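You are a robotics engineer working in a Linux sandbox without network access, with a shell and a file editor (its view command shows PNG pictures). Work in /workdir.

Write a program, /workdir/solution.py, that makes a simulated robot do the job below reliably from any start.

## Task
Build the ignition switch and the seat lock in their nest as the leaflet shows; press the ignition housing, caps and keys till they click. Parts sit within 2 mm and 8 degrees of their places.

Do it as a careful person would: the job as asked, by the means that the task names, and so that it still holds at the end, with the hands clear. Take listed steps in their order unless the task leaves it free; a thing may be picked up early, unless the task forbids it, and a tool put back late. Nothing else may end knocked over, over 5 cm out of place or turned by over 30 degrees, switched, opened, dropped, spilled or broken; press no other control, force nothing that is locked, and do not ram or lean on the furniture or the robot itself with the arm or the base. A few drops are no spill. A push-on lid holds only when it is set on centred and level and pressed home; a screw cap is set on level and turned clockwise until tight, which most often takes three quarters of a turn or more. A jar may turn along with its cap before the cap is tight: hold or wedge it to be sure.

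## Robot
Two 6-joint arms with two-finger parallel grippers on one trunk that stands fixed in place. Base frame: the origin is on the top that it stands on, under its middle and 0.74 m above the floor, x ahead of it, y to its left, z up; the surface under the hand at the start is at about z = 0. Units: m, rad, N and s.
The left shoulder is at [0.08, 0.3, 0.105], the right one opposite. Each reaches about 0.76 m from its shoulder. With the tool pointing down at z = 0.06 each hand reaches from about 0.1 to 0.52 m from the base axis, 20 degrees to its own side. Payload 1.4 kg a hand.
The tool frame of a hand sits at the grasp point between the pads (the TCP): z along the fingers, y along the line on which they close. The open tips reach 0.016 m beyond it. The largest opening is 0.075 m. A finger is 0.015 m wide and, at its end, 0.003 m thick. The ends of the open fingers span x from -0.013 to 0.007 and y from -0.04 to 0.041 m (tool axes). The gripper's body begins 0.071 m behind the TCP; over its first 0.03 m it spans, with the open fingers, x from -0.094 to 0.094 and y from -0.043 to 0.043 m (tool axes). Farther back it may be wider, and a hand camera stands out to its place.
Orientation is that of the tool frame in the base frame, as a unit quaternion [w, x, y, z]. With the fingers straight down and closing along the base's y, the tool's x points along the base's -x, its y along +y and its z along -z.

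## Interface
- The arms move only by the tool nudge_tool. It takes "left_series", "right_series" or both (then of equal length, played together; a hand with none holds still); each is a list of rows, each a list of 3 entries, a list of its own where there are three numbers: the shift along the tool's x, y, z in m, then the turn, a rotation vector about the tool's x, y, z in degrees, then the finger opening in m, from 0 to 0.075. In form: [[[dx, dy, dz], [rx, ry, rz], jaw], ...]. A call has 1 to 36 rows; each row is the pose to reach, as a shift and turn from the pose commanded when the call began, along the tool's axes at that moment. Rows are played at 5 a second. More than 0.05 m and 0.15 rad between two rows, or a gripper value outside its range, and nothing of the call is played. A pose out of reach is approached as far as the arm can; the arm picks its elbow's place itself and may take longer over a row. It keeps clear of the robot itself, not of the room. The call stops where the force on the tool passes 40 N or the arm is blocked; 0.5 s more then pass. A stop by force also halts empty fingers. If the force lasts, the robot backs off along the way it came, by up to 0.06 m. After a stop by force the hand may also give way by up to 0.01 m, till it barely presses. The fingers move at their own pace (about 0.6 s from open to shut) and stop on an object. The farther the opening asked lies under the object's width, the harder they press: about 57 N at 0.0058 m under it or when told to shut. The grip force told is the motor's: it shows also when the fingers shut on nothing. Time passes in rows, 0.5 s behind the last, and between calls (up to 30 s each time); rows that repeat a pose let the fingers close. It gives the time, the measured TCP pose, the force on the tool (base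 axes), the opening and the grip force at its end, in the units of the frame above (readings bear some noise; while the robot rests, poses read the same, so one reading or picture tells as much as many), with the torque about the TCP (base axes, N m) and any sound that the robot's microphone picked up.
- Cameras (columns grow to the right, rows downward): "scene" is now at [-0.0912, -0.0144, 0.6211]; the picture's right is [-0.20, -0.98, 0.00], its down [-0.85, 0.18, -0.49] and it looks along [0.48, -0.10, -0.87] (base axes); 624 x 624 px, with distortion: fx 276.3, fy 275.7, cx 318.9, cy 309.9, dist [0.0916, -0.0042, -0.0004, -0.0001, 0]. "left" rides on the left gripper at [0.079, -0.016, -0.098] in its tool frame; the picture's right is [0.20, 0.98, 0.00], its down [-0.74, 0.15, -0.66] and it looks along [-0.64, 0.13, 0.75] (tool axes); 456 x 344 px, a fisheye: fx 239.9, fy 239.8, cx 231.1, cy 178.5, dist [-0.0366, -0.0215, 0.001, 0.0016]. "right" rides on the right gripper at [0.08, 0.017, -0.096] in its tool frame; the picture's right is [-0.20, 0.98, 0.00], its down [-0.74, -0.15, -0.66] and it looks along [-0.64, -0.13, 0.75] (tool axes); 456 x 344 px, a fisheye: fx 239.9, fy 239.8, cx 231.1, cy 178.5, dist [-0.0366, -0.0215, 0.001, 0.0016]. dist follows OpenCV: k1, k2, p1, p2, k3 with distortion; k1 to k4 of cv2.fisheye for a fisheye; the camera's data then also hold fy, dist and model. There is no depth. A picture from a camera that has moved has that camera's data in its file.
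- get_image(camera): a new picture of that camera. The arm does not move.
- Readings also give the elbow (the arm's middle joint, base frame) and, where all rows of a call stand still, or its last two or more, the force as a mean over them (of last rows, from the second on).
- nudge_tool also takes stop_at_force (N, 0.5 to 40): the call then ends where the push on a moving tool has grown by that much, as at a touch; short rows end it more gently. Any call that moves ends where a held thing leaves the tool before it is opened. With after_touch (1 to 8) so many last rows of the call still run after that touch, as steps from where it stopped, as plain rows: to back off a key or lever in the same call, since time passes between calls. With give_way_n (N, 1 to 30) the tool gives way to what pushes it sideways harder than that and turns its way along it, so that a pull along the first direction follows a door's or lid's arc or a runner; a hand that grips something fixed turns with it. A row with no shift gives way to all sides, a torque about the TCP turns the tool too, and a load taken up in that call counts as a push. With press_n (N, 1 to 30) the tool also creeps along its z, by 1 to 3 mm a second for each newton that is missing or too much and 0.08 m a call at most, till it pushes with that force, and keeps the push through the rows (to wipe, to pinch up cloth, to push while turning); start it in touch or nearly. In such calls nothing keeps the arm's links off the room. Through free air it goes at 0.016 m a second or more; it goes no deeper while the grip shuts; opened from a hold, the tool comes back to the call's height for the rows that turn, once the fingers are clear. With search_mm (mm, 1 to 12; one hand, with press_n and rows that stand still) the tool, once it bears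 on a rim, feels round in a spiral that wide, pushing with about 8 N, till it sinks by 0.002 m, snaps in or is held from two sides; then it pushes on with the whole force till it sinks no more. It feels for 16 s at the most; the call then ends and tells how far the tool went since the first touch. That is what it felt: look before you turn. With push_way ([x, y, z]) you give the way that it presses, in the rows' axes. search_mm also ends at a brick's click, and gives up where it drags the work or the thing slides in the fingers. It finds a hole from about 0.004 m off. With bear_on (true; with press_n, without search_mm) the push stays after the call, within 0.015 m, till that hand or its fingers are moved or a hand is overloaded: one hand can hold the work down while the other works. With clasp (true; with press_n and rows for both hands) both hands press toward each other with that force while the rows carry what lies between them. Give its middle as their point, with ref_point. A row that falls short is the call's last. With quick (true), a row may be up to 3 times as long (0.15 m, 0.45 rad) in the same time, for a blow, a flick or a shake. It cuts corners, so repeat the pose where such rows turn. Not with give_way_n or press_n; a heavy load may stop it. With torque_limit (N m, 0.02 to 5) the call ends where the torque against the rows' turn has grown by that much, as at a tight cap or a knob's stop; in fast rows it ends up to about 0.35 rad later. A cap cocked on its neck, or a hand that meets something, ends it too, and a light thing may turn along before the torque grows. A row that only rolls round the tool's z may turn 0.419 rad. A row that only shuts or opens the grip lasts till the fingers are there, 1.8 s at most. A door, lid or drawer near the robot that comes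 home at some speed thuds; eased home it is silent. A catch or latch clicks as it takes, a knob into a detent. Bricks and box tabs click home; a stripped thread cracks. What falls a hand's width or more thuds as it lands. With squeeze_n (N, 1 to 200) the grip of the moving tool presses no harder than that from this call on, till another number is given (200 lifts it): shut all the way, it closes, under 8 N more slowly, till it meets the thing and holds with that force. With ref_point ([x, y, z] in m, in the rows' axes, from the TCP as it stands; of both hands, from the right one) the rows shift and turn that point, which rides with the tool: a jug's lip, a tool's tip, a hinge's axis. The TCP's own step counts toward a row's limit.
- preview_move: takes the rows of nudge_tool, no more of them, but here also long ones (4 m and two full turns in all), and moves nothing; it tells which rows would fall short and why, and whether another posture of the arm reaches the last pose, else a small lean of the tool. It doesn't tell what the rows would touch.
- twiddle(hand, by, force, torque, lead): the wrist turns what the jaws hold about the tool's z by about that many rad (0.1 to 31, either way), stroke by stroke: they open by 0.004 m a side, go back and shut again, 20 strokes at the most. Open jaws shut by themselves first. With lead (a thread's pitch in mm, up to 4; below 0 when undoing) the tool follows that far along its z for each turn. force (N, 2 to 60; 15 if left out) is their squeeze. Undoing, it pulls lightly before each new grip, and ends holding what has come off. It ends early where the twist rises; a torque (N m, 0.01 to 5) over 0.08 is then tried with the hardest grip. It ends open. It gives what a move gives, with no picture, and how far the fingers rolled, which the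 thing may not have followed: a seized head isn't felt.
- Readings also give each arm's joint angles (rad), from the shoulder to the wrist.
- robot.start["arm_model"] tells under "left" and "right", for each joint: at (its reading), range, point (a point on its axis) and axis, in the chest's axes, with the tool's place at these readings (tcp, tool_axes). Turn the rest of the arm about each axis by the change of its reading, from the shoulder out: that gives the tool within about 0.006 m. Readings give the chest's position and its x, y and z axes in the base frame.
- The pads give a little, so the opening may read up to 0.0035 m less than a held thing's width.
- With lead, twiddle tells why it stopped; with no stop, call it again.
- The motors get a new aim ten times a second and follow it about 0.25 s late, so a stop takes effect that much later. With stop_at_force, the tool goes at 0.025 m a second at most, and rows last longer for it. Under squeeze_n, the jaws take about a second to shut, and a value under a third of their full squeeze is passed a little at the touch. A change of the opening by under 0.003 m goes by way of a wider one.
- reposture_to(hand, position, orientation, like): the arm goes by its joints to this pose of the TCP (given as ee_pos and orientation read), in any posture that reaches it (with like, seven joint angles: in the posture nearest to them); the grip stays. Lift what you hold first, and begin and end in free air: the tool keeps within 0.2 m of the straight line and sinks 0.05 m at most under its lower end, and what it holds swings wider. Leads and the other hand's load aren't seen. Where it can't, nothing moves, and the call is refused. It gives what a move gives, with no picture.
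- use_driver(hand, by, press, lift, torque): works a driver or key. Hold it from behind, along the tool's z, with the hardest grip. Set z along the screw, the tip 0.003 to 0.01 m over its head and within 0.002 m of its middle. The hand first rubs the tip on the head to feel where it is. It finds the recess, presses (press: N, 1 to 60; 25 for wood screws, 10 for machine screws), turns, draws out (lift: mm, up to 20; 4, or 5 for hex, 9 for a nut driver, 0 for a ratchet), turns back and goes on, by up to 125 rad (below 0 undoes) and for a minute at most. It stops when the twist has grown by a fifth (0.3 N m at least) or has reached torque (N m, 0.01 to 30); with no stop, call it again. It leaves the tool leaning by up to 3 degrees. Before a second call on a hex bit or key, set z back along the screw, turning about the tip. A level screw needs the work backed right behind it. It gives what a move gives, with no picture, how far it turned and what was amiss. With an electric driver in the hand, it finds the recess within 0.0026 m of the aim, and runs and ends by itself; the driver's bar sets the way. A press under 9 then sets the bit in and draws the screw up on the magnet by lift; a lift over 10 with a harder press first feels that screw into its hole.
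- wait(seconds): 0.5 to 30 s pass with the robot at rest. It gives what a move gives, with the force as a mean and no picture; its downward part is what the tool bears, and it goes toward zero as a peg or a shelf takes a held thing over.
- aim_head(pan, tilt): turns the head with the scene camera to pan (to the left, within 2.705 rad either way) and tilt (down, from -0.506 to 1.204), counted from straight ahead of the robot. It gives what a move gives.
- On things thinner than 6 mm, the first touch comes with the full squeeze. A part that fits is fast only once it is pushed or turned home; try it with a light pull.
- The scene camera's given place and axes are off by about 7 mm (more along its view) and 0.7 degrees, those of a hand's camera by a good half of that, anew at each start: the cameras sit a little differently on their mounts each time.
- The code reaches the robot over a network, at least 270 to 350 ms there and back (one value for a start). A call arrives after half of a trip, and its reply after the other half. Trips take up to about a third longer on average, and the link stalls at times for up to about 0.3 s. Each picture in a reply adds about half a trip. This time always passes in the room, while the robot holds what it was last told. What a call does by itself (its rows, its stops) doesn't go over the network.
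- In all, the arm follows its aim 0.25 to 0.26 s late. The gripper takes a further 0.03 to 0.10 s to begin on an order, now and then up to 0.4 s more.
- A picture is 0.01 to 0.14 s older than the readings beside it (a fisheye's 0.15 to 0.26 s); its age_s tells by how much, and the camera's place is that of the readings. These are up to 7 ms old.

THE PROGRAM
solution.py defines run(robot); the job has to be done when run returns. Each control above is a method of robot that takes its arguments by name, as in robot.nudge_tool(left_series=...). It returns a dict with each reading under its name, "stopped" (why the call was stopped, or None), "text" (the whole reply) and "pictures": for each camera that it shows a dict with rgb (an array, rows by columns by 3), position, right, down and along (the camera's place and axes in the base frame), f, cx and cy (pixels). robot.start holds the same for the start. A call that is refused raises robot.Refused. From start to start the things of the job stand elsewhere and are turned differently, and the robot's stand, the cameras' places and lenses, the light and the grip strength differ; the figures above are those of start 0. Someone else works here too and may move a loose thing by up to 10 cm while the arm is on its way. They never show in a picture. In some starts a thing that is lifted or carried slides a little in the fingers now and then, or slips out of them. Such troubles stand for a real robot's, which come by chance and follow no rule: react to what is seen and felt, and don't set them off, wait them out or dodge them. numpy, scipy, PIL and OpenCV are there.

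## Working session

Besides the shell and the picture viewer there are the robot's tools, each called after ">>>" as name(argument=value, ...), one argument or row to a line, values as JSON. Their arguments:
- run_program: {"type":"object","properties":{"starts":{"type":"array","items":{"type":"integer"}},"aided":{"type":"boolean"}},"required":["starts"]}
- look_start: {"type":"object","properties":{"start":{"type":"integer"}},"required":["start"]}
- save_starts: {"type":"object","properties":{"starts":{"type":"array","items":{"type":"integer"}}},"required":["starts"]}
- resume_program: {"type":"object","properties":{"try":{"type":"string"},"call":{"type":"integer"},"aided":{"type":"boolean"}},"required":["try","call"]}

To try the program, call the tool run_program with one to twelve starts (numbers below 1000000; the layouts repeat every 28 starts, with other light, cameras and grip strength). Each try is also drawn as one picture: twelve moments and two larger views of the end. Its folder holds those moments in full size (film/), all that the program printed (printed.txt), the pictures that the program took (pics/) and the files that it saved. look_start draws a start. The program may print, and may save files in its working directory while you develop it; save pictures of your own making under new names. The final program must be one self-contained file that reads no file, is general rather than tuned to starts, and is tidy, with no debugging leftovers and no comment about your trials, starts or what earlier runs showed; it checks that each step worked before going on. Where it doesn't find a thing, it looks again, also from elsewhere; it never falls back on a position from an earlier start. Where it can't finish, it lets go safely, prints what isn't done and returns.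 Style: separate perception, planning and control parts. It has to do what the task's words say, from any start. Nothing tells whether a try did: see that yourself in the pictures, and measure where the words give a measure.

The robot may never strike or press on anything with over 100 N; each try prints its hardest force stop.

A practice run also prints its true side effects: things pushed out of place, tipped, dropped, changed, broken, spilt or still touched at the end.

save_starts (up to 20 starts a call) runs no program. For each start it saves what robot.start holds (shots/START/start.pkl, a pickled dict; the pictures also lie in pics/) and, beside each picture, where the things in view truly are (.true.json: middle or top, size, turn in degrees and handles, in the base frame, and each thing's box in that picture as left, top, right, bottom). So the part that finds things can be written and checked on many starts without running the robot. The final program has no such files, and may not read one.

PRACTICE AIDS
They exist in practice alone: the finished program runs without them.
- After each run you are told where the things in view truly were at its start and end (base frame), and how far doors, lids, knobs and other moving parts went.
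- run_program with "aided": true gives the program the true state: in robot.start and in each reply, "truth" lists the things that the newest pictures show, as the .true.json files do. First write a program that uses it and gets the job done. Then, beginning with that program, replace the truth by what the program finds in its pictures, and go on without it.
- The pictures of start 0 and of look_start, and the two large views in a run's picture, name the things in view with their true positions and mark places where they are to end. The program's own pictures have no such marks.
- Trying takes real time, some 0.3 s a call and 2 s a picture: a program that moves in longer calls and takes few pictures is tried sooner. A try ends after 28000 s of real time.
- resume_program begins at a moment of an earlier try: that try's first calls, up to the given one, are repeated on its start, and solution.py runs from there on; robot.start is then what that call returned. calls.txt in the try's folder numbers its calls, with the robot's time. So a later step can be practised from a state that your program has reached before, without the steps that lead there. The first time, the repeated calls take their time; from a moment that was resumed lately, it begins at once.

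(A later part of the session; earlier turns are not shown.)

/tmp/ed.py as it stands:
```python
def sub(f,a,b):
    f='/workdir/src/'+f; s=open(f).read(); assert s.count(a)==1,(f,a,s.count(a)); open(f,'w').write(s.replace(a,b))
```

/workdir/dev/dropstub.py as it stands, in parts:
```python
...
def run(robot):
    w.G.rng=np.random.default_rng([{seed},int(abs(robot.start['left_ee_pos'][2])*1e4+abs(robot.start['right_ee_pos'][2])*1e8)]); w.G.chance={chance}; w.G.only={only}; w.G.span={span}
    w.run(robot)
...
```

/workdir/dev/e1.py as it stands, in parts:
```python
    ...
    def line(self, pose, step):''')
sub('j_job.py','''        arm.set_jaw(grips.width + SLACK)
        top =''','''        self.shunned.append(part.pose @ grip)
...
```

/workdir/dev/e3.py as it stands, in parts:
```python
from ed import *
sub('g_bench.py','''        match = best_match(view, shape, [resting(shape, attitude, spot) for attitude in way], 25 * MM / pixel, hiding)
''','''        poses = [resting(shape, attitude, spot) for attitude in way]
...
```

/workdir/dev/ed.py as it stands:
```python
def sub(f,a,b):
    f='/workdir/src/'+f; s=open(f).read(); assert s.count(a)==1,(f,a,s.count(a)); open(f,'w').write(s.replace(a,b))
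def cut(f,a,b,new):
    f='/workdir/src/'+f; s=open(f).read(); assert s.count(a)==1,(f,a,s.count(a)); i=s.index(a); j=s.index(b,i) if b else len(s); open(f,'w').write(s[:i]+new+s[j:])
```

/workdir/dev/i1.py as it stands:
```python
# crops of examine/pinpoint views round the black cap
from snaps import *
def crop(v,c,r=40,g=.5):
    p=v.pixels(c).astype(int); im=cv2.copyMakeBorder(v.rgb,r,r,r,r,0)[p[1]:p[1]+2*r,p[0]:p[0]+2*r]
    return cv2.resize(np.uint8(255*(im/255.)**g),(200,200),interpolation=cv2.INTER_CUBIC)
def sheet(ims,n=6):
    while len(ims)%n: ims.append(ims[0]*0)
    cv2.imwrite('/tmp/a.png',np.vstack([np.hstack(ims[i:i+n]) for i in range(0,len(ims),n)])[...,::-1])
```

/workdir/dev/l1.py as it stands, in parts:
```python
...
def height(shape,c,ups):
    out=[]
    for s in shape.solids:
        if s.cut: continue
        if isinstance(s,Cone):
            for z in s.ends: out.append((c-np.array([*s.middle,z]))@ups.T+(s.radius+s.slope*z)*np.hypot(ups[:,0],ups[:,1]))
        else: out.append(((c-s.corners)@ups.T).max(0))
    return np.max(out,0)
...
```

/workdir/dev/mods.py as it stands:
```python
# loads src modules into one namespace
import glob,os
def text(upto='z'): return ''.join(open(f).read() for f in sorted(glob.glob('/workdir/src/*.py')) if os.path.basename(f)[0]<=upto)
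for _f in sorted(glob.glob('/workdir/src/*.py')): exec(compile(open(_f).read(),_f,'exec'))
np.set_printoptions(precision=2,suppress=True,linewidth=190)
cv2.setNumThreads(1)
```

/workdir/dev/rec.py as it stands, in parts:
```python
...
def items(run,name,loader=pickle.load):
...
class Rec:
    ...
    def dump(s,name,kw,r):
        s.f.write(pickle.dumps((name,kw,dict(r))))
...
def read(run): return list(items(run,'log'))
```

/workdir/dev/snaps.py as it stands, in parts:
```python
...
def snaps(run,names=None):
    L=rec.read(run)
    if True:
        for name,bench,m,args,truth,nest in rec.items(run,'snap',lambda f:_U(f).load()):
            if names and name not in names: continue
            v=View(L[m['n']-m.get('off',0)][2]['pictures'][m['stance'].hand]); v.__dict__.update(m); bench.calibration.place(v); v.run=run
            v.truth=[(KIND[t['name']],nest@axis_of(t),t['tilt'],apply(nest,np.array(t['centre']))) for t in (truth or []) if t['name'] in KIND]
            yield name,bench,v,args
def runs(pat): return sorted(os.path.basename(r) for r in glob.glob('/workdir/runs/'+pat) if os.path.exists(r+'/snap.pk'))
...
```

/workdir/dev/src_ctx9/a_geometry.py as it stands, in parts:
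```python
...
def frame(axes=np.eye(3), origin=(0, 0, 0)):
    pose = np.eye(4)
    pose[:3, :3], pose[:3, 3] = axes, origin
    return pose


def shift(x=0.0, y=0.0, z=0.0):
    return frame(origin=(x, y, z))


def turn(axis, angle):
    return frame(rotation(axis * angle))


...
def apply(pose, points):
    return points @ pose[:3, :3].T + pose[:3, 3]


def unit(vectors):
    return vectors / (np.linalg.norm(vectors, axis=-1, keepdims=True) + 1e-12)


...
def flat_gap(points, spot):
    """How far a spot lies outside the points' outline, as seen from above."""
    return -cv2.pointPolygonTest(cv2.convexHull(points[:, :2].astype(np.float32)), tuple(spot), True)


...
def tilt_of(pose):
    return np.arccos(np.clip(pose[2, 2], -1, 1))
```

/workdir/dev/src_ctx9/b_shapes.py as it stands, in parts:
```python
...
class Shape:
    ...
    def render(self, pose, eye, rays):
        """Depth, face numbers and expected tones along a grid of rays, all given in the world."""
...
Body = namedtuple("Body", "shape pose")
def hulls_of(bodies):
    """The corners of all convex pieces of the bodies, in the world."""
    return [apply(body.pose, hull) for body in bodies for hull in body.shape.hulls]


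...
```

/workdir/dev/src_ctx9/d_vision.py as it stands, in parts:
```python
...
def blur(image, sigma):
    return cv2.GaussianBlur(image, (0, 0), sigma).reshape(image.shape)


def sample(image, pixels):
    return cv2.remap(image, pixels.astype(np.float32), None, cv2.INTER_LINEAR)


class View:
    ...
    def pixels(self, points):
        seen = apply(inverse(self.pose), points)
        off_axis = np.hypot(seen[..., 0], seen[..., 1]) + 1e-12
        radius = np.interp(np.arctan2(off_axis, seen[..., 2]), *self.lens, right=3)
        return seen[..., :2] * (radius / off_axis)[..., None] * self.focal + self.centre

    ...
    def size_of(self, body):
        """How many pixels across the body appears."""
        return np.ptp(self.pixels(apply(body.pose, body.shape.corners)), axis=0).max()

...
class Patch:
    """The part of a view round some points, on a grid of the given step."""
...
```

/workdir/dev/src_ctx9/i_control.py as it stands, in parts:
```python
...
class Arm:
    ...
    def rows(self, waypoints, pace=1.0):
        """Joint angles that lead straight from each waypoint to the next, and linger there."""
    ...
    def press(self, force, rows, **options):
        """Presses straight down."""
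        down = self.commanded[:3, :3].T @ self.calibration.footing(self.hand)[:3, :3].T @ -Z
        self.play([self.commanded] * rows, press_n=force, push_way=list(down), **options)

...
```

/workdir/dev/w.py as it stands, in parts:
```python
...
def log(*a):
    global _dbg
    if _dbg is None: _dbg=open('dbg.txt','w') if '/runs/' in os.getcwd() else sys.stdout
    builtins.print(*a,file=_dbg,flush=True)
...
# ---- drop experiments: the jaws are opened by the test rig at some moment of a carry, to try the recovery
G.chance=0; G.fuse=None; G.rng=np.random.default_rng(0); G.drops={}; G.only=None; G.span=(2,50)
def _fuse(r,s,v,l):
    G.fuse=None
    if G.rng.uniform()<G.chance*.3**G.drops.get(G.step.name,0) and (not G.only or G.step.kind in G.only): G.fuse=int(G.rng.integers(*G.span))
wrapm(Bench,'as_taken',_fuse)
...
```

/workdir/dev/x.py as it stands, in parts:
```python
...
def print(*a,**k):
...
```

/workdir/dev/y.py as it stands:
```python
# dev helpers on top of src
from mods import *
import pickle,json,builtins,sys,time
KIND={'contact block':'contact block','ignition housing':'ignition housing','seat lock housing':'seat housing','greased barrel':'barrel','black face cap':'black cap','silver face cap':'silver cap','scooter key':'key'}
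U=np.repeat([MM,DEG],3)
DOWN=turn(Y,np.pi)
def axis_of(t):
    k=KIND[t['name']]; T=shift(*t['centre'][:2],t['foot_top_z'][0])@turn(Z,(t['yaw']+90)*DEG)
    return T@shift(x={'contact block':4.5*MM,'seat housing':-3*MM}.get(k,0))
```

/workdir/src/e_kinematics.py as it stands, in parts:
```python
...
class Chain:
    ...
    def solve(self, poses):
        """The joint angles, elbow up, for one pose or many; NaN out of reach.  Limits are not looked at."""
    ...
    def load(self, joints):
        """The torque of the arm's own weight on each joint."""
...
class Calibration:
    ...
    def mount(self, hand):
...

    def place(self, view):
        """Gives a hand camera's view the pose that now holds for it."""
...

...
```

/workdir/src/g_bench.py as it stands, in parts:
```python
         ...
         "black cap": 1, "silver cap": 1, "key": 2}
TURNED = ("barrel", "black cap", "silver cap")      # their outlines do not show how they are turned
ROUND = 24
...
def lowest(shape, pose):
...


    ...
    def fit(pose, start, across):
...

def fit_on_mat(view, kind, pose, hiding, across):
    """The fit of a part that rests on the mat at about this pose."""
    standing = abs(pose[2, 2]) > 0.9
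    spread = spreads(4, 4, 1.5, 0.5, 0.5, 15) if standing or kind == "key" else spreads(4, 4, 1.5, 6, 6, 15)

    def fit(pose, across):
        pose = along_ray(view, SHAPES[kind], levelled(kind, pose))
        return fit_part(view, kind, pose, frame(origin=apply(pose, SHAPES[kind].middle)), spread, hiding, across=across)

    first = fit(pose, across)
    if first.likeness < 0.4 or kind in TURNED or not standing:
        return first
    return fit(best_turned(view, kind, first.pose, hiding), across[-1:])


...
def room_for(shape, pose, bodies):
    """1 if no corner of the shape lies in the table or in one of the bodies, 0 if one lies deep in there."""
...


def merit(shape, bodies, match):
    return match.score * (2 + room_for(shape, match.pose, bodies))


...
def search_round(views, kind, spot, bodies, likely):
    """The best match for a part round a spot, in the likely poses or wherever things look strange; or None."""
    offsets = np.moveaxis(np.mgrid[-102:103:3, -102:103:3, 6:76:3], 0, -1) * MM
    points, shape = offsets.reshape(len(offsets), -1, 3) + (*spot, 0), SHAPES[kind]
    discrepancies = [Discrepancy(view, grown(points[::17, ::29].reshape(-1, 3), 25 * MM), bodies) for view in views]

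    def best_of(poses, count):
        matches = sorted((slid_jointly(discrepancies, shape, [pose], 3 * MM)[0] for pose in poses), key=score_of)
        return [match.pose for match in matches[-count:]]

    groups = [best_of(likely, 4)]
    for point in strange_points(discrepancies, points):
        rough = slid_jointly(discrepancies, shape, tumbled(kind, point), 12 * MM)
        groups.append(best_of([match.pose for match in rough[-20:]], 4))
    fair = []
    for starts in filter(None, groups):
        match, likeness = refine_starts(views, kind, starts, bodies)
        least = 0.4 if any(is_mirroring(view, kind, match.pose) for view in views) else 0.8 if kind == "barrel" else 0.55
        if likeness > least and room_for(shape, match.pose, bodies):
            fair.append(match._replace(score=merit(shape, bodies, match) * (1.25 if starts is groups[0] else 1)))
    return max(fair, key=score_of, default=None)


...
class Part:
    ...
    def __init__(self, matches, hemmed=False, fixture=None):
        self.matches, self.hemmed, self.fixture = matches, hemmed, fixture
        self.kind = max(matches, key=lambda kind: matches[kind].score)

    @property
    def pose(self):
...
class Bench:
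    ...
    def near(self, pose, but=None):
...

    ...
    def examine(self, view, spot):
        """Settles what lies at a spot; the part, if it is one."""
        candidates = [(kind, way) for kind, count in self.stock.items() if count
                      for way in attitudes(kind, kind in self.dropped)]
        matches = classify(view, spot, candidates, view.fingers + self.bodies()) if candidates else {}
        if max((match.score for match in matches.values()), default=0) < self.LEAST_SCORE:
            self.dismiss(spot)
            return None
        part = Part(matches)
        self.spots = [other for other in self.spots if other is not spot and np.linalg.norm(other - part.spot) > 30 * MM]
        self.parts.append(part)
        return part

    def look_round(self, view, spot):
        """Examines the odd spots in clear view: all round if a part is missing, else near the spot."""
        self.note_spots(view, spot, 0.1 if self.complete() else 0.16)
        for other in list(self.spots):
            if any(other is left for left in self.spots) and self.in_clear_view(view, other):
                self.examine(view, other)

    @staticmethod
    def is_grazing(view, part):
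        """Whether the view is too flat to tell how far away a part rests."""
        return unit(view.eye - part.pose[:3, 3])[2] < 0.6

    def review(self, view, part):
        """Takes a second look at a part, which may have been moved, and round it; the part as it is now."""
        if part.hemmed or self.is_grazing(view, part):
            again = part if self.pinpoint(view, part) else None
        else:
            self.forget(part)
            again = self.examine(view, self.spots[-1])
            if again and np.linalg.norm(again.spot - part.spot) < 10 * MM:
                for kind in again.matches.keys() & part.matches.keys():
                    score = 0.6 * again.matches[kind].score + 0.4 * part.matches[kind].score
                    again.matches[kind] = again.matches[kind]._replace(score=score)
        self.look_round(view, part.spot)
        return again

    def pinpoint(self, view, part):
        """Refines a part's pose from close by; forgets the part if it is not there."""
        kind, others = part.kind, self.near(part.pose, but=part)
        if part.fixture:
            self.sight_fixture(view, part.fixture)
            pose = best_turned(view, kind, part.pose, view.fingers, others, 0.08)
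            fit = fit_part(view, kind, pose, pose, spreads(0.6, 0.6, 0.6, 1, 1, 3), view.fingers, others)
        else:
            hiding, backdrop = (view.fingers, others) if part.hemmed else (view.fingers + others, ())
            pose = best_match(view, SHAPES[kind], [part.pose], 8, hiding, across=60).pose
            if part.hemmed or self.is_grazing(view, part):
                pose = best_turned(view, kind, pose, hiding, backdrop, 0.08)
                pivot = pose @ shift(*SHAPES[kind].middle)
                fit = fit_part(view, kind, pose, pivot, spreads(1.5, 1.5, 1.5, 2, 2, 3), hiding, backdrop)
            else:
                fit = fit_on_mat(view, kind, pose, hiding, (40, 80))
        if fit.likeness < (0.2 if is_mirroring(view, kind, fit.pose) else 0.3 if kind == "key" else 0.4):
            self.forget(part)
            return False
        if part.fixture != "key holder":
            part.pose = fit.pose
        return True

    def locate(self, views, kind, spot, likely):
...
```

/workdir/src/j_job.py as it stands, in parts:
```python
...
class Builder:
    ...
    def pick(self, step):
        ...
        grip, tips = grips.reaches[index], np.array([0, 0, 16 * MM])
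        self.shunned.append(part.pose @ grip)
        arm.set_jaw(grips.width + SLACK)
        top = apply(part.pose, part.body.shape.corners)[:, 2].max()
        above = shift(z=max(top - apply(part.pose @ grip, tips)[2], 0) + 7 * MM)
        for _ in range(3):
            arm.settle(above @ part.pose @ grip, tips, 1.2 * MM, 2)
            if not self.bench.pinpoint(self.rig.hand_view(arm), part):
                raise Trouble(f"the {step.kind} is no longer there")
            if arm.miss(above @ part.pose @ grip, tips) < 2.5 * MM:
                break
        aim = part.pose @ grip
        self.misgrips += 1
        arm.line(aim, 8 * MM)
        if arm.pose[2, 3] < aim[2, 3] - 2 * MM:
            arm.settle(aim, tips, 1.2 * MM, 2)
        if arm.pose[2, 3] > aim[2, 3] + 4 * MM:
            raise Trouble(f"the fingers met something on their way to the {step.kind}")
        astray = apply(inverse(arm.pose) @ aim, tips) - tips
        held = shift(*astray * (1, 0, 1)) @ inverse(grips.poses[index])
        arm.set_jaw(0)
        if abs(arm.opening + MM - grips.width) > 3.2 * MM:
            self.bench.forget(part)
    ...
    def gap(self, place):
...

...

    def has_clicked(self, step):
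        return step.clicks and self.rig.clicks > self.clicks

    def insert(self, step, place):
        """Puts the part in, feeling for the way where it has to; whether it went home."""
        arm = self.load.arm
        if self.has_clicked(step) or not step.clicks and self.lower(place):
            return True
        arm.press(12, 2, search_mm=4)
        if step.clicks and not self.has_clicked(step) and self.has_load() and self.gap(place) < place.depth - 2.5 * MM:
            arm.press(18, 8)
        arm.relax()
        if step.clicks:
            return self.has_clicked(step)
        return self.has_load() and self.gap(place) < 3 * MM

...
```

View /tmp/a.png

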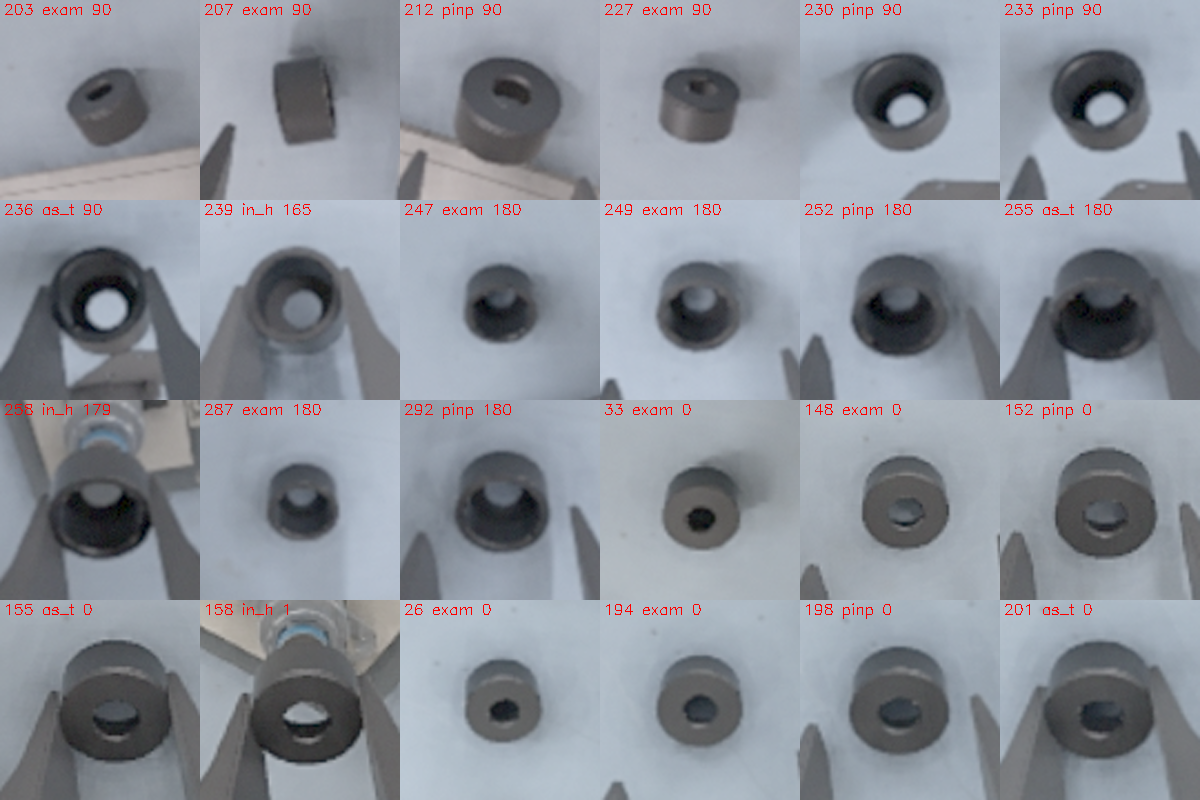

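```bash
cd /workdir/dev && sed -n '/^class Shape/,$p' ../src/b_shapes.py | head -90; cat > i3.py <<'E'
from i1 import *
def unevenness(view,shape,poses,hiding):
    step=max(.6,view.size_of(Body(shape,poses[0]))/50)
    patch=Patch(view,apply(poses[0],shape.corners),3,step,hiding)
    faces=[shape.render(p,view.eye,patch.rays)[1] for p in poses]
    outline=cv2.fillConvexPoly(np.zeros(faces[0].shape,np.float32),cv2.convexHull(np.int32((view.pixels(apply(poses[0],shape.corners))-patch.low)/step+.5)),1)
    inside=cv2.erode(outline,np.ones((7,7)))*patch.valid>0
    light=np.log(view.rgb.mean(2)+8); out=[]
    for face in faces:
        basis=blur(np.float32(face[...,None]==np.unique(face)),1/step)[inside]
        seen=np.array([sample(light,patch.grid+m)[inside] for m in product((-1,0,1),repeat=2)]).T
        r=seen-basis@np.linalg.solve(basis.T@basis+1e-3*np.eye(basis.shape[1]),basis.T@seen)
        out.append((r.var(0)/seen.var(0)).min())
    return out
if __name__=='__main__':
  import collections
  D=[]
  for run in runs(sys.argv[1]):
    for name,b,v,a in snaps(run,['examine','pinpoint']):
        if name=='examine':
            T=[t for t in v.truth if 'cap' in t[0] and np.linalg.norm(a[0]-t[3][:2])<.02]
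            if not T: continue
            p=b.examine(v,a[0])
        else:
            p=a[0]
            if 'cap' not in p.kind: continue
            p=[q for q in b.parts if np.allclose(q.pose,p.pose)][0]; b.pinpoint(v,p); T=[t for t in v.truth if t[0]==p.kind]
        if not p or not T or T[0][0] not in p.matches: continue
        k=T[0][0]; pose=p.matches[k].pose
        if np.linalg.norm(apply(pose,SHAPES[k].middle)-T[0][3])>.008: continue
        v.robot=[]; D.append((run,name,v,k,pose,T[0][2]))
  pickle.dump(D,open('/tmp/caps_%s.pkl'%sys.argv[2],'wb'))
  print(len(D),collections.Counter((d[3],int(round(d[5]/45))*45) for d in D))
E
OMP_NUM_THREADS=1 python i3.py '03*' a; ls /workdir/runs/02*/snap.pk
```

```text
class Shape:
    """A union of solids, less those that are cuts."""

    def __init__(self, solids):
        self.solids = solids
        self.cut = np.array([s.cut for s in solids])
        self.first_face = np.cumsum([0] + [len(s.faces) for s in solids])
        self.faces = np.array([f for s in solids for f in s.faces], np.float32)
        self.faces[:, :4] *= np.array([1 - 2 * s.cut for s in solids for _ in s.faces])[:, None]
        self.paints = np.array([s.paint for s in solids for _ in s.faces], np.float32)
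        self.hulls = [s.corners for s in solids if not s.cut]
        self.corners = np.vstack(self.hulls)
        self.low, self.high = self.corners.min(0), self.corners.max(0)
        self.middle = (self.low + self.high) / 2
        self.bounds = Wedge(None, *([z / MM, *np.c_[self.low, self.high][:2].ravel() / MM * 1.05]
                                    for z in (self.low[2], self.high[2])))

    def contains(self, points):
        inside = np.array([solid.contains(points) for solid in self.solids])
        return inside[~self.cut].any(0) & ~inside[self.cut].any(0)

    @cached_property
    def centre(self):
        """The centre of its volume."""
        points = np.array(list(product(*(np.arange(low + MM / 2, high, MM) for low, high in zip(self.low, self.high)))))
        return points[self.contains(points)].mean(0)

    def cast(self, eye, rays):
        """For rays (3 x n) from the eye: the distance to the first face, and its number or -1."""
        depth, face = np.full(rays.shape[1], 9, np.float32), np.full(rays.shape[1], -1)
        enter, leave = self.bounds.span(eye, rays)[:2]
        near = np.flatnonzero(enter < leave)
        rays = np.ascontiguousarray(rays[:, near])
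        enter, leave, face_in, face_out = (np.array(v) for v in zip(*(s.span(eye, rays) for s in self.solids)))
        cut = self.cut[:, None]
        hits = np.where(cut, leave, enter)
        behind = hits[:, None] + np.float32(2e-6)
        inside = (behind > enter) & (behind < leave)
        real = (enter < leave) & (hits > 0) & inside[:, ~self.cut].any(1) & ~inside[:, self.cut].any(1)
        solid, ray = np.where(real, hits, 9).argmin(0), np.arange(len(near))
        met = real[solid, ray]
        depth[near[met]] = hits[solid, ray][met]
        face[near[met]] = (self.first_face[solid] + np.where(cut, face_out, face_in)[solid, ray])[met]
        return depth, face

    def render(self, pose, eye, rays):
        """Depth, face numbers and expected tones along a grid of rays, all given in the world."""
        eye = apply(inverse(pose), eye)
        local = pose[:3, :3].T.astype(np.float32) @ rays.reshape(-1, 3).T + 1e-9
        depth, face = self.cast(eye, local)
        met = np.flatnonzero(face >= 0)
        faces, ray = self.faces[face[met]], local[:, met].T
        normal = faces[:, :3].copy()
        normal[:, :2] += faces[:, 3:4] * unit(eye[:2] + ray[:, :2] * depth[met, None] - faces[:, 4:])
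        mirrored = ray - 2 * (ray * normal).sum(1, keepdims=True) * normal
        sky = np.clip(0.5 + 1.5 * mirrored @ pose[2, :3], 0, 1)[:, None]
        tones = np.zeros((len(face), 2), np.float32)
        tones[met] = self.paints[face[met], 0] * (1 - sky) + self.paints[face[met], 1] * sky
        grid = rays.shape[:-1]
        return depth.reshape(grid), face.reshape(grid), tones.reshape(*grid, 2)


Body = namedtuple("Body", "shape pose")


def hulls_of(bodies):
    """The corners of all convex pieces of the bodies, in the world."""
    return [apply(body.pose, hull) for body in bodies for hull in body.shape.hulls]


def grown(hull, margin):
    """The corners of a convex piece with a margin all round."""
    ball = margin * unit(np.array([v for v in product((-1, 0, 1), repeat=3) if any(v)], float))
    return (np.asarray(hull)[:, None] + ball).reshape(-1, 3)


103 Counter({('black cap', 0): 44, ('silver cap', 0): 35, ('black cap', 180): 12, ('black cap', 90): 7, ('silver cap', 90): 3, ('silver cap', 180): 2})
/workdir/runs/022_start19/snap.pk
/workdir/runs/027_start11/snap.pk
```

```bash
cd /workdir/dev && cat > i4.py <<'E'
from i3 import *
import collections
D=sum((pickle.load(open(f,'rb')) for f in sorted(glob.glob('/tmp/caps_*.pkl'))),[])
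R=collections.defaultdict(list); ims=[]
for run,name,v,k,pose,tilt in D:
    sh=SHAPES[k]; flip=pose@shift(*sh.middle)@turn(X,np.pi)@shift(*-sh.middle)
    a,b=unevenness(v,sh,[pose,flip],v.fingers)
    est=tilt_of(pose)/DEG
    if abs(tilt-90)>45 and abs(est-90)>45:
        right=abs(est-tilt)<90; R[k,tilt>90].append(round(float(np.log(b/a))*(1 if right else -1),1))
    if abs(tilt-90)<45 or (k[0]=='s' and tilt>90):
        im=crop(v,apply(pose,sh.middle),35); face=unit(v.eye-pose[:3,3])@pose[:3,2]
        cv2.putText(im,'%d %d top%.1f %.1f'%(tilt,est,face,np.log(b/a)),(3,14),0,.5,(255,0,0),1); ims.append(im)
for k,r in R.items(): print(k,sorted(r))
sheet(ims[:24])
E
OMP_NUM_THREADS=1 python i4.py
```

```text
('silver cap', False) [0.7, 0.8, 1.0, 1.0, 1.1, 1.1, 1.1, 1.1, 1.1, 1.1, 1.2, 1.2, 1.2, 1.3, 1.3, 1.3, 1.4, 1.4, 1.4, 1.4, 1.4, 1.5, 1.5, 1.5, 1.5, 1.7, 1.8, 1.9, 2.1, 2.1, 2.2, 2.3, 2.3, 2.7, 3.2]
('black cap', False) [0.0, 0.1, 0.3, 0.4, 0.5, 0.7, 0.7, 0.7, 0.8, 0.8, 0.9, 0.9, 1.0, 1.1, 1.1, 1.2, 1.2, 1.2, 1.2, 1.2, 1.2, 1.2, 1.2, 1.3, 1.4, 1.5, 1.7, 1.7, 1.7, 1.7, 1.7, 1.8, 1.8, 1.8, 1.8, 1.9, 1.9, 2.0, 2.0, 2.3, 2.5, 2.5, 2.9, 3.2]
('silver cap', True) [-0.1, -0.0]
('black cap', True) [0.5, 0.9, 1.0, 1.1, 1.2, 1.3, 1.3, 1.3, 1.4, 1.5, 1.7, 1.8]
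```

View /tmp/a.png

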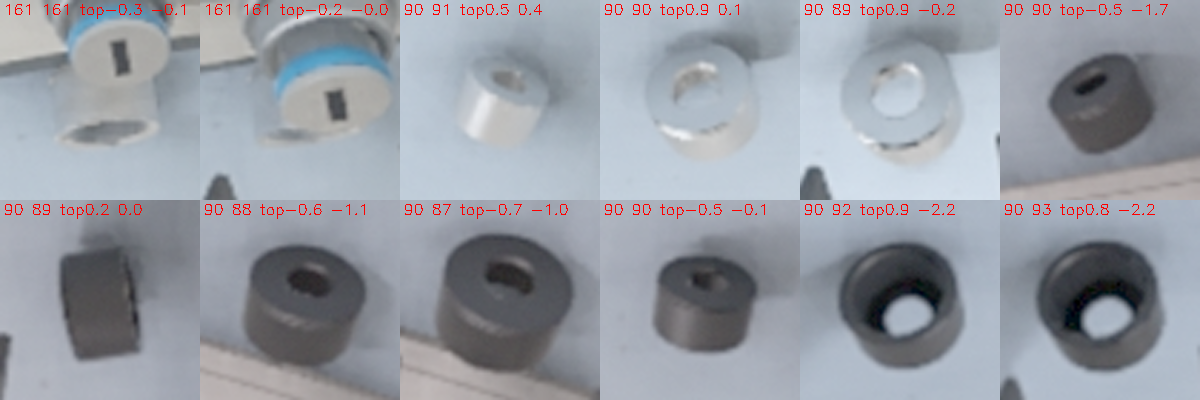

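```bash
cd /workdir/dev && python - <<'E'
from ed import *
sub('g_bench.py','''def fit_on_mat(view''','''def upended(shape, pose):
    return pose @ shift(*shape.middle) @ turn(X, np.pi) @ shift(*-shape.middle)


def end_evidence(view, body, hiding):
    """How much better the shades within a cap's outline suit its pose than the upended one."""
    shape, pose = body
    corners, step = apply(pose, shape.corners), max(0.6, view.size_of(body) / 50)
    patch = Patch(view, corners, 3, step, hiding)
    outline = cv2.convexHull(np.int32((view.pixels(corners) - patch.low) / step + 0.5))
    inside = cv2.erode(cv2.fillConvexPoly(np.zeros_like(patch.valid), outline, 1), np.ones((7, 7))) * patch.valid > 0
    if inside.sum() < 300:
        return 0.0
    light = np.log(view.rgb.mean(2) + 8)
    seen = np.array([sample(light, patch.grid + move)[inside] for move in product((-1, 0, 1), repeat=2)]).T

    def unexplained(pose):
        face = shape.render(pose, view.eye, patch.rays)[1]
        basis = blur(np.float32(face[..., None] == np.unique(face)), 1 / step)[inside]
        return ((seen - basis @ np.linalg.lstsq(basis, seen, rcond=1e-4)[0]).var(0) / (seen.var(0) + 1e-9)).min() + 1e-3

    return np.log(unexplained(upended(shape, pose)) / unexplained(pose))


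def fit_on_mat(view''')
sub('g_bench.py','''def merit(shape''','''def is_borne(shape, pose, bodies):
    """Whether there is anything that could bear the shape at this height."""
    tops = [hull[:, 2].max() for hull in hulls_of(bodies) if flat_gap(hull, apply(pose, shape.centre)[:2]) < 20 * MM]
    return lowest(shape, pose) < max(tops, default=0) + 6 * MM


def merit(shape''')
sub('g_bench.py','if likeness > least and room_for(shape, match.pose, bodies):','if likeness > least and room_for(shape, match.pose, bodies) and is_borne(shape, match.pose, bodies):')
sub('g_bench.py','''        self.kind = max(matches, key=lambda kind: matches[kind].score)
''','''        self.kind = max(matches, key=lambda kind: matches[kind].score)
        self.facing = 0.2 * (self.pose[:3, 2] + Z)      # where its top faces, by the weight of all evidence
''')
sub('g_bench.py','''        self.parts.append(part)
        return part
''','''        self.parts.append(part)
        self.confirm_end(view, part)
        return part

    def confirm_end(self, view, part):
        """Whether a part has its top where it was thought to be; a fallen cap that has not is noted the other way round."""
        if part.kind not in self.dropped.intersection(CAPS):
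            return True
        part.facing += end_evidence(view, part.body, view.fingers + self.near(part.pose, but=part)) * part.pose[:3, 2]
        if part.facing @ part.pose[:3, 2] > 0:
            return True
        part.pose = upended(*part.body)
        return False
''')
sub('g_bench.py','''                    again.matches[kind] = again.matches[kind]._replace(score=score)
''','''                    again.matches[kind] = again.matches[kind]._replace(score=score)
                again.facing = 0.7 * part.facing
                self.confirm_end(view, again)
''')
sub('g_bench.py','''            part.pose = fit.pose
        return True
''','''            part.pose = fit.pose
        return self.confirm_end(view, part)
''')
sub('g_bench.py','''"""Refines a part's pose from close by; forgets the part if it is not there."""''','''"""Refines a part's pose from close by; whether it is as it was thought to be.  It is forgotten if it is gone."""''')
sub('g_bench.py','''TURNED = ("barrel", "black cap", "silver cap")      # their''','''CAPS = ("black cap", "silver cap")
TURNED = ("barrel", *CAPS)      # their''')
sub('j_job.py','is no longer there")','is no longer as it was seen")')
E
sed -i 's/G.chance\*\.3\*\*/G.chance*G.decay**/; s/^G.chance=0;/G.decay=.3; G.chance=0;/' w.py
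sed -i 's/w.G.span={span}/w.G.span={span}; {sys.argv[5] if len(sys.argv)>5 else ""}/' dropstub.py
cd ..; cat > dev/dl.sh <<'E'
#!/bin/bash
# dl.sh run from to [width]
awk "/$2/,/${3:-^END}/" /workdir/runs/$1/dbg.txt | grep -v 'sight\|look at' | sed 's/; the commanded pose is now the measured one//; s/; trying again//; s/  */ /g; s/\[ /[/g; s/the \(right\|left\) tool went since the first touch/went/' | cut -c1-${4:-150}
E
chmod +x dev/dl.sh; dev/dl.sh 031_start1036 'STOPOVER 157' '== ignition h' | tail -n +9; dev/dl.sh 031_start1037 '== seat lock h' '== ignition b'; dev/dl.sh 031_start1042 '== black' 'taken'
```

```text
 examine #89 [101. -349.] d 60 contac 0.92 silver 0.69 barrel 0.31 {err [0.8 -3.6 0.7] yaw -1 tilt 0/0}
 examine #89 [98. -303.] d 106 contac 0.29 barrel 0.24 black 0.16 BLANK
 grip right cost 1.6 lean -10 > -10 200s
 pinpoint #92 True 0.9 {err [1.3 -3.8 1. ] yaw -1 tilt 0/0}
 taken #95 open 37.5 0.92 [0.7 0.1 0.6 -0.6 -0.1 -0.1] {err [3.3 -2.6 1.2] yaw -0 tilt 1/0}
 in hand #98 0.91 [0.2 -0. -0.2 0.1 0.1 0. ] {err [0.9 1. -2. ] yaw -0 tilt 0/0} T [0.9 0.3 14.4]
 in hand #102 0.9 [0.1 0.1 -0. 0. 0.2 0.6] {err [0.2 1.9 -1.9] yaw -0 tilt 0/0} T [1.8 -0.2 14.7]
 in hand #106 0.91 [-0. -0. 0. 0. 0. 0.1] {err [0.7 1.8 -2.6] yaw -1 tilt 0/0} T [1.8 0.3 13.9]
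 in hand #110 0.92 [0. 0. 0. 0. -0.1 0. ] {err [0.7 1.4 -2.1] yaw -1 tilt 1/1} T [1.3 0.2 14.4]
 in hand #114 0.91 [-0. -0. 0. -0. -0.1 -0.5] {err [0.7 1.3 -2.8] yaw -1 tilt 0/0} T [1.4 0.2 13.7]
 aligned [0.3 -0.6 9.7 0. 0. 0.2] 247s
 lowered False [-0.3 0.3 3.5 0.1 0. -0.1]
 [116 267s] {'went': [-0.0005, 0.0, -0.0002]}
 inserted False [-0. -1. 3.5 -1.8 -0.4 0.1] 268s
!! contact block: the contact block does not go home [117 268s]
 in hand #120 0.91 [0.1 0. -0.1 -0. 0.3 0.1] {err [0.5 1.5 -2.1] yaw -1 tilt 1/1} T [1.5 0.1 14.4]
 in hand #124 0.91 [-0.1 -0. 0. 0. -0.1 1.3] {err [0.9 1.5 -2.6] yaw -1 tilt 0/0} T [1.4 0.3 14. ]
 aligned [0.5 -0.6 7.9 0.2 0. -1.2] 278s
 lowered False [1.2 -2.1 3.4 -0.2 -0.1 -0.3]
 [126 297s] {'went': [0.0002, 0.0003, -0.0002]}
 inserted False [1.1 -2.5 3.3 -2.3 -0.6 0.8] 298s
!! contact block: the contact block does not go home [127 298s]
 in hand #130 0.91 [0.1 -0.1 -0. -0.2 0.3 -1.9] {err [0.2 -3.5 -0.4] yaw 0 tilt 1/1} T [1.8 2.3 16.2]
 in hand #134 0.9 [0. -0. -0.1 -0. 0.1 -1. ] {err [0.8 -2.9 -0.7] yaw 1 tilt 0/1} T [2.2 1.4 15.8]
 in hand #138 0.9 [0. -0. 0. 0. -0.2 -0.2] {err [0.7 -4. -0.4] yaw 1 tilt 0/1} T [2.7 2.3 16.2]
 aligned [1. 0.4 2.9 0.2 0.1 0.4] 318s
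 lowered True [-0.6 -1. 1. 0. 0.3 0.3]
 examine #143 [-51. -249.] d 107 contac 0.91 silver 0.66 barrel 0.36 {err [1.3 -3.4 -0.3] yaw 1 tilt 0/0}
 examine #145 [-52. -247.] d 77 contac 0.93 silver 0.61 barrel 0.43 {err [1.2 -3.2 -0.1] yaw 0 tilt 0/0}
 grip right cost 0.4 lean 0 > 0 330s
 pinpoint #148 True 0.92 {err [1.9 -3.5 -0. ] yaw 2 tilt 0/0}
 taken #151 open 37.5 0.84 [0.6 0.9 0.5 -0.1 0.3 2.1] {err [1.3 -3.7 -0. ] yaw 3 tilt 0/0}
 in hand #154 0.91 [-0.1 0.1 -0. 0.1 -0.6 2.6] {err [1.1 1.8 -0.7] yaw 1 tilt 1/2} T [2.1 0.7 12.9]
 in hand #158 0.9 [0.2 0. -0.1 0. 0.3 1.9] {err [0.2 1.9 -1.3] yaw -1 tilt 0/1} T [2.2 -0.1 12.2]
 in hand #160 0.9 [-0.1 -0. 0.1 -0. -0.2 -0.8] {err [0.1 1.5 -1.2] yaw -0 tilt 0/1} T [1.8 -0.1 12.4]
 aligned [-0.2 0.5 8.3 -0.1 -0.1 0.7] 358s
 lowered False [-0.7 -0.5 4.7 -0. -0. -0.1]
 [162 377s] {'went': [0.0003, 0.0026, -0.0046]}
 inserted True [-0.5 2.1 0.7 -0.7 -1.8 -0.5] 378s
 in nest #166 0.91 vis 1.00 [-0.6 0.3 1.3 -0.5 -0.9 -0.8] {err [-0.4 0.5 0.8] yaw -1 tilt 1/0}
== ignition housing call 166 382s
== seat lock housing call 84 197s
 examine #86 [117. 114.] d 79 seat h 0.79 silver 0.42 barrel 0.16 {err [0.1 -1. 0. ] yaw -0 tilt 0/0}
 grip left cost 0.6 lean -0 > 0 200s
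 pinpoint #90 True 0.74 {err [0.9 0.3 0.1] yaw -0 tilt 0/0}
 taken #93 open 20.3 0.73 [0.5 0.2 0.2 -0.2 -0.2 -1.4] {err [1.1 0.4 0.4] yaw -2 tilt 0/0}
 in hand #96 0.76 [0. 0. -0.1 0. -0.3 0.3] {err [0.3 -0.1 -0.3] yaw -2 tilt 1/1} T [-3.3 -0.6 14.3]
 in hand #100 0.8 [-0. 0. 0. 0. 0. 2.1] {err [0.6 -0.1 0.5] yaw -4 tilt 0/0} T [-3.1 -0.6 15.1]
 in hand #104 0.79 [0. -0.1 -0. -0. 0.1 2.9] {err [-0.1 -0.6 0.9] yaw -7 tilt 0/1} T [-3.8 -0.5 15.5]
 in hand #108 0.78 [0. 0. 0. -0. 0. -0.] {err [-0.4 -0.1 -0.1] yaw -7 tilt 0/0} T [-3.9 -1.1 14.5]
 aligned [-0.5 0.9 7.5 0.3 0.2 0.1] 236s
 lowered False [0.2 0.5 5.5 -0.4 -0. 0.1]
 [110 256s] {'went': [-0.0001, -0.0007, -0.0013]}
 inserted False [-0.9 -1.7 4.4 -2.1 -0.5 -0.2] 256s
!! seat lock housing: the seat lock housing does not go home [111 256s]
 in hand #114 0.78 [-0.1 0.1 0. 0. -0.1 -3.8] {err [-0.8 0.1 -0.3] yaw -3 tilt 1/0} T [-4.3 -1.1 14.3]
 in hand #118 0.82 [0. -0.1 0. -0. 0.2 -0.8] {err [0.3 0.2 -0.7] yaw -2 tilt 0/0} T [-3.3 -0.9 13.9]
 aligned [-0.8 0.2 8.8 0.2 0.3 0.8] 266s
 lowered True [1. 0. -0.4 -0.3 -0.2 0.2]
 inserted True [1. 0. -0.4 -0.3 -0.2 0.2] 268s
 in nest #122 0.75 vis 1.00 [0. -0.1 0.7 -0.1 0.2 -0.7] {err [0.1 -0.1 0.2] yaw -2 tilt 0/0}
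== ignition barrel call 122 272s
== black cap call 152 320s
 examine #154 [52. -125.] d 86 black 0.66 silver 0.32 {err [0.6 -1. -0.4] yaw -1 tilt 0/0}
 grip left cost 1.1 lean -0 > 0 325s
 pinpoint #158 True 0.85 {err [0.7 -0.6 0.2] yaw -1 tilt 0/0}
!! black cap: the fingers met something on their way to the black cap [159 333s]
 examine #162 [51. -125.] d 82 black 0.64 silver 0.37 {err [0.8 -0.7 -0.5] yaw -1 tilt 0/0}
 grip left cost 1.1 lean -0 > 0 342s
 pinpoint #165 True 0.73 {err [1. -0.7 -0.4] yaw -1 tilt 0/0}
 taken #168 open 26.7 0.74 [-1. -0.5 -0. 0.2 -0.2 -0. ] {err [-0.5 -0.5 -0.3] yaw -1 tilt 0/0}
```

```bash
cd /workdir/dev && cat > i5.py <<'E'
from y import *
import rec
L=rec.read(sys.argv[1])
for n in range(int(sys.argv[2]),int(sys.argv[3])+1):
    name,kw,r=L[n]
    if name!='nudge_tool': print(n,name); continue
    h=[k for k in kw if 'series' in k][0]; rows=kw[h]; h=h[:-7]
    print(n,h,len(rows),np.round(np.array(rows[-1][0])*1e3,1),np.round(rows[-1][1],1),'%.0f'%(rows[-1][2]*1e3),'pos',np.round(np.array(r[h+'_ee_pos'])*1e3,1),'F',r[h+'_force'],'op %.1f'%(r[h+'_opening']*1e3),r[h+'_joint angles'])
E
python i5.py 031_start1042 155 167;  python i5.py 031_start1039 214 225
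```

```text
155 left 2 [0. 0. 0.] [0. 0. 0.] 40 pos [344.9 -73.5  66.7] F [0.7, -1.7, 1.6] op 39.4 [0.983, 0.906, 0.0, 0.738, 1.484, 1.496, -1.319]
156 left 5 [ 2.5  0.4 27. ] [-0.1  0.1 -0.2] 40 pos [341.5 -74.4  35.5] F [1.8, -3.4, 0.8] op 39.4 [0.993, 0.89, 0.0, 0.892, 1.354, 1.503, -1.309]
157 left 5 [ 2.   1.  -1.5] [-0.3 -0.1 -0.3] 40 pos [343.6 -72.8  37.8] F [-0.2, -0.8, -1.2] op 39.4 [0.986, 0.876, 0.0, 0.908, 1.342, 1.501, -1.312]
158 get_image
159 left 4 [ 2.1 -1.6 26.9] [ 1.2  0.2 -0.1] 40 pos [345.8 -75.4  25.6] F [-0.9, 0.6, 0.6] op 39.4 [0.984, 0.878, 0.0, 0.951, 1.285, 1.499, -1.312]
160 left 5 [ -5.    2.6 -55. ] [-0.9 -0.2  0.2] 40 pos [346.1 -75.5  75.6] F [-2.7, 4.5, -1.3] op 39.4 [0.983, 0.902, 0.0, 0.709, 1.499, 1.496, -1.312]
161 left 27 [ 2.3  3.6 -4.9] [  -0.2   -1.2 -166.5] 46 pos [348.9 -75.5  68.8] F [-1.5, 0.6, -0.8] op 45.6 [0.798, 0.908, 0.0, 0.754, 1.477, 1.497, 1.395]
162 get_image
163 left 2 [0. 0. 0.] [0. 0. 0.] 40 pos [349.4 -76.   69.9] F [-0.9, 0.6, -1.1] op 39.4 [0.798, 0.906, 0.0, 0.752, 1.477, 1.496, 1.395]
164 left 5 [-1.4  0.6 27.1] [0.3 0.  0.9] 40 pos [349.3 -76.2  42.4] F [1.8, -3.2, 1.5] op 39.4 [0.799, 0.885, 0.0, 0.899, 1.344, 1.497, 1.386]
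165 get_image
166 left 4 [ 3.7 -0.7 17.7] [ 0.1  0.  -0.4] 40 pos [347.  -78.   25.4] F [4.2, -4.0, 0.0] op 39.4 [0.803, 0.88, 0.0, 0.977, 1.269, 1.494, 1.396]
167 left 2 [0. 0. 0.] [0. 0. 0.] 0 pos [346.3 -77.5  25.4] F [0.0, 0.3, -0.5] op 26.7 [0.803, 0.878, 0.0, 0.977, 1.272, 1.494, 1.396]
214 right 5 [-1.1 -1.5 23.4] [-0.2 -0.7 -0.5] 40 pos [398.2 -28.4  36.7] F [2.6, 2.8, 0.9] op 39.6 [0.674, 0.899, 0.0, 0.881, 1.367, 1.597, 0.134]
215 right 5 [-1.6 -2.  -1.5] [ 0.  -0.3  0.1] 40 pos [401.2 -29.1  39.8] F [2.6, 2.9, 0.4] op 39.6 [0.67, 0.902, 0.0, 0.864, 1.375, 1.6, 0.131]
216 get_image
217 right 4 [ 0.4  1.1 18.7] [-0.  -0.   0.9] 40 pos [403.  -27.9  25.8] F [1.0, 1.9, 0.8] op 39.6 [0.668, 0.901, 0.0, 0.92, 1.312, 1.6, 0.138]
218 right 5 [ -1.8  -0.8 -45.7] [ 0.1  0.4 -0. ] 40 pos [403.4 -28.9  71. ] F [-3.3, -1.8, -1.5] op 39.6 [0.667, 0.927, 0.0, 0.691, 1.515, 1.6, 0.138]
219 right 12 [1.9 1.1 2.8] [  0.9   0.6 -46.6] 46 pos [399.9 -29.5  70.9] F [-2.8, -1.6, -0.6] op 45.9 [0.742, 0.853, 0.0, 0.831, 1.454, 1.607, -0.588]
220 get_image
221 right 2 [0. 0. 0.] [0. 0. 0.] 40 pos [400.1 -29.   70.5] F [-2.7, -2.2, -1.2] op 39.4 [0.744, 0.857, 0.0, 0.826, 1.456, 1.607, -0.588]
222 right 5 [-1.2  0.  23.3] [-0.2 -1.1  0.4] 40 pos [401.4 -27.4  41.7] F [2.0, 2.4, 1.3] op 39.4 [0.742, 0.866, 0.0, 0.925, 1.354, 1.606, -0.588]
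223 get_image
224 right 4 [ 0.2  0.6 18.9] [-0.  -0.2  1. ] 40 pos [402.2 -27.4  23.7] F [2.3, 2.3, 1.2] op 39.4 [0.74, 0.864, 0.0, 0.998, 1.278, 1.6, -0.581]
225 right 2 [0. 0. 0.] [0. 0. 0.] 0 pos [402.2 -27.5  23.7] F [1.2, 0.8, -0.5] op 26.5 [0.74, 0.866, 0.0, 0.998, 1.278, 1.6, -0.581]
```

```bash
cd /workdir/dev && python - <<'E'
from ed import *
sub('j_job.py','if arm.pose[2, 3] < aim[2, 3] - 2 * MM:','if not -2 * MM < arm.pose[2, 3] - aim[2, 3] < 3 * MM:')
sub('j_job.py','''    def has_clicked(self, step):''','''    def learn_by_touch(self, place):
        """A part that rests on the nest's top shows how far from the camera it is held."""
        arm, held = self.load.arm, self.load.held
        ray = apply(held, SHAPES[self.load.kind].middle) - arm.calibration.mount(arm.hand)[:3, 3]
        lack = np.clip(place.depth - self.gap(place), -3 * MM, 3 * MM)
        amend = frame(origin=0.8 * ray * lack / min(arm.pose[2, :3] @ ray, -0.08))
        self.load = self.load._replace(taken=amend @ self.load.taken, held=amend @ held)

    def has_clicked(self, step):''')
sub('j_job.py','''        arm.press(12, 2, search_mm=4)
''','''        if not step.clicks and step.kind != "barrel":
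            self.learn_by_touch(place)
        arm.press(12, 2, search_mm=4)
''')
E
cd ..; python dev/dropstub.py 1 2 'black cap,silver cap' '(5,50)' 'w.G.decay=.4'
```

```text
(no output)
```

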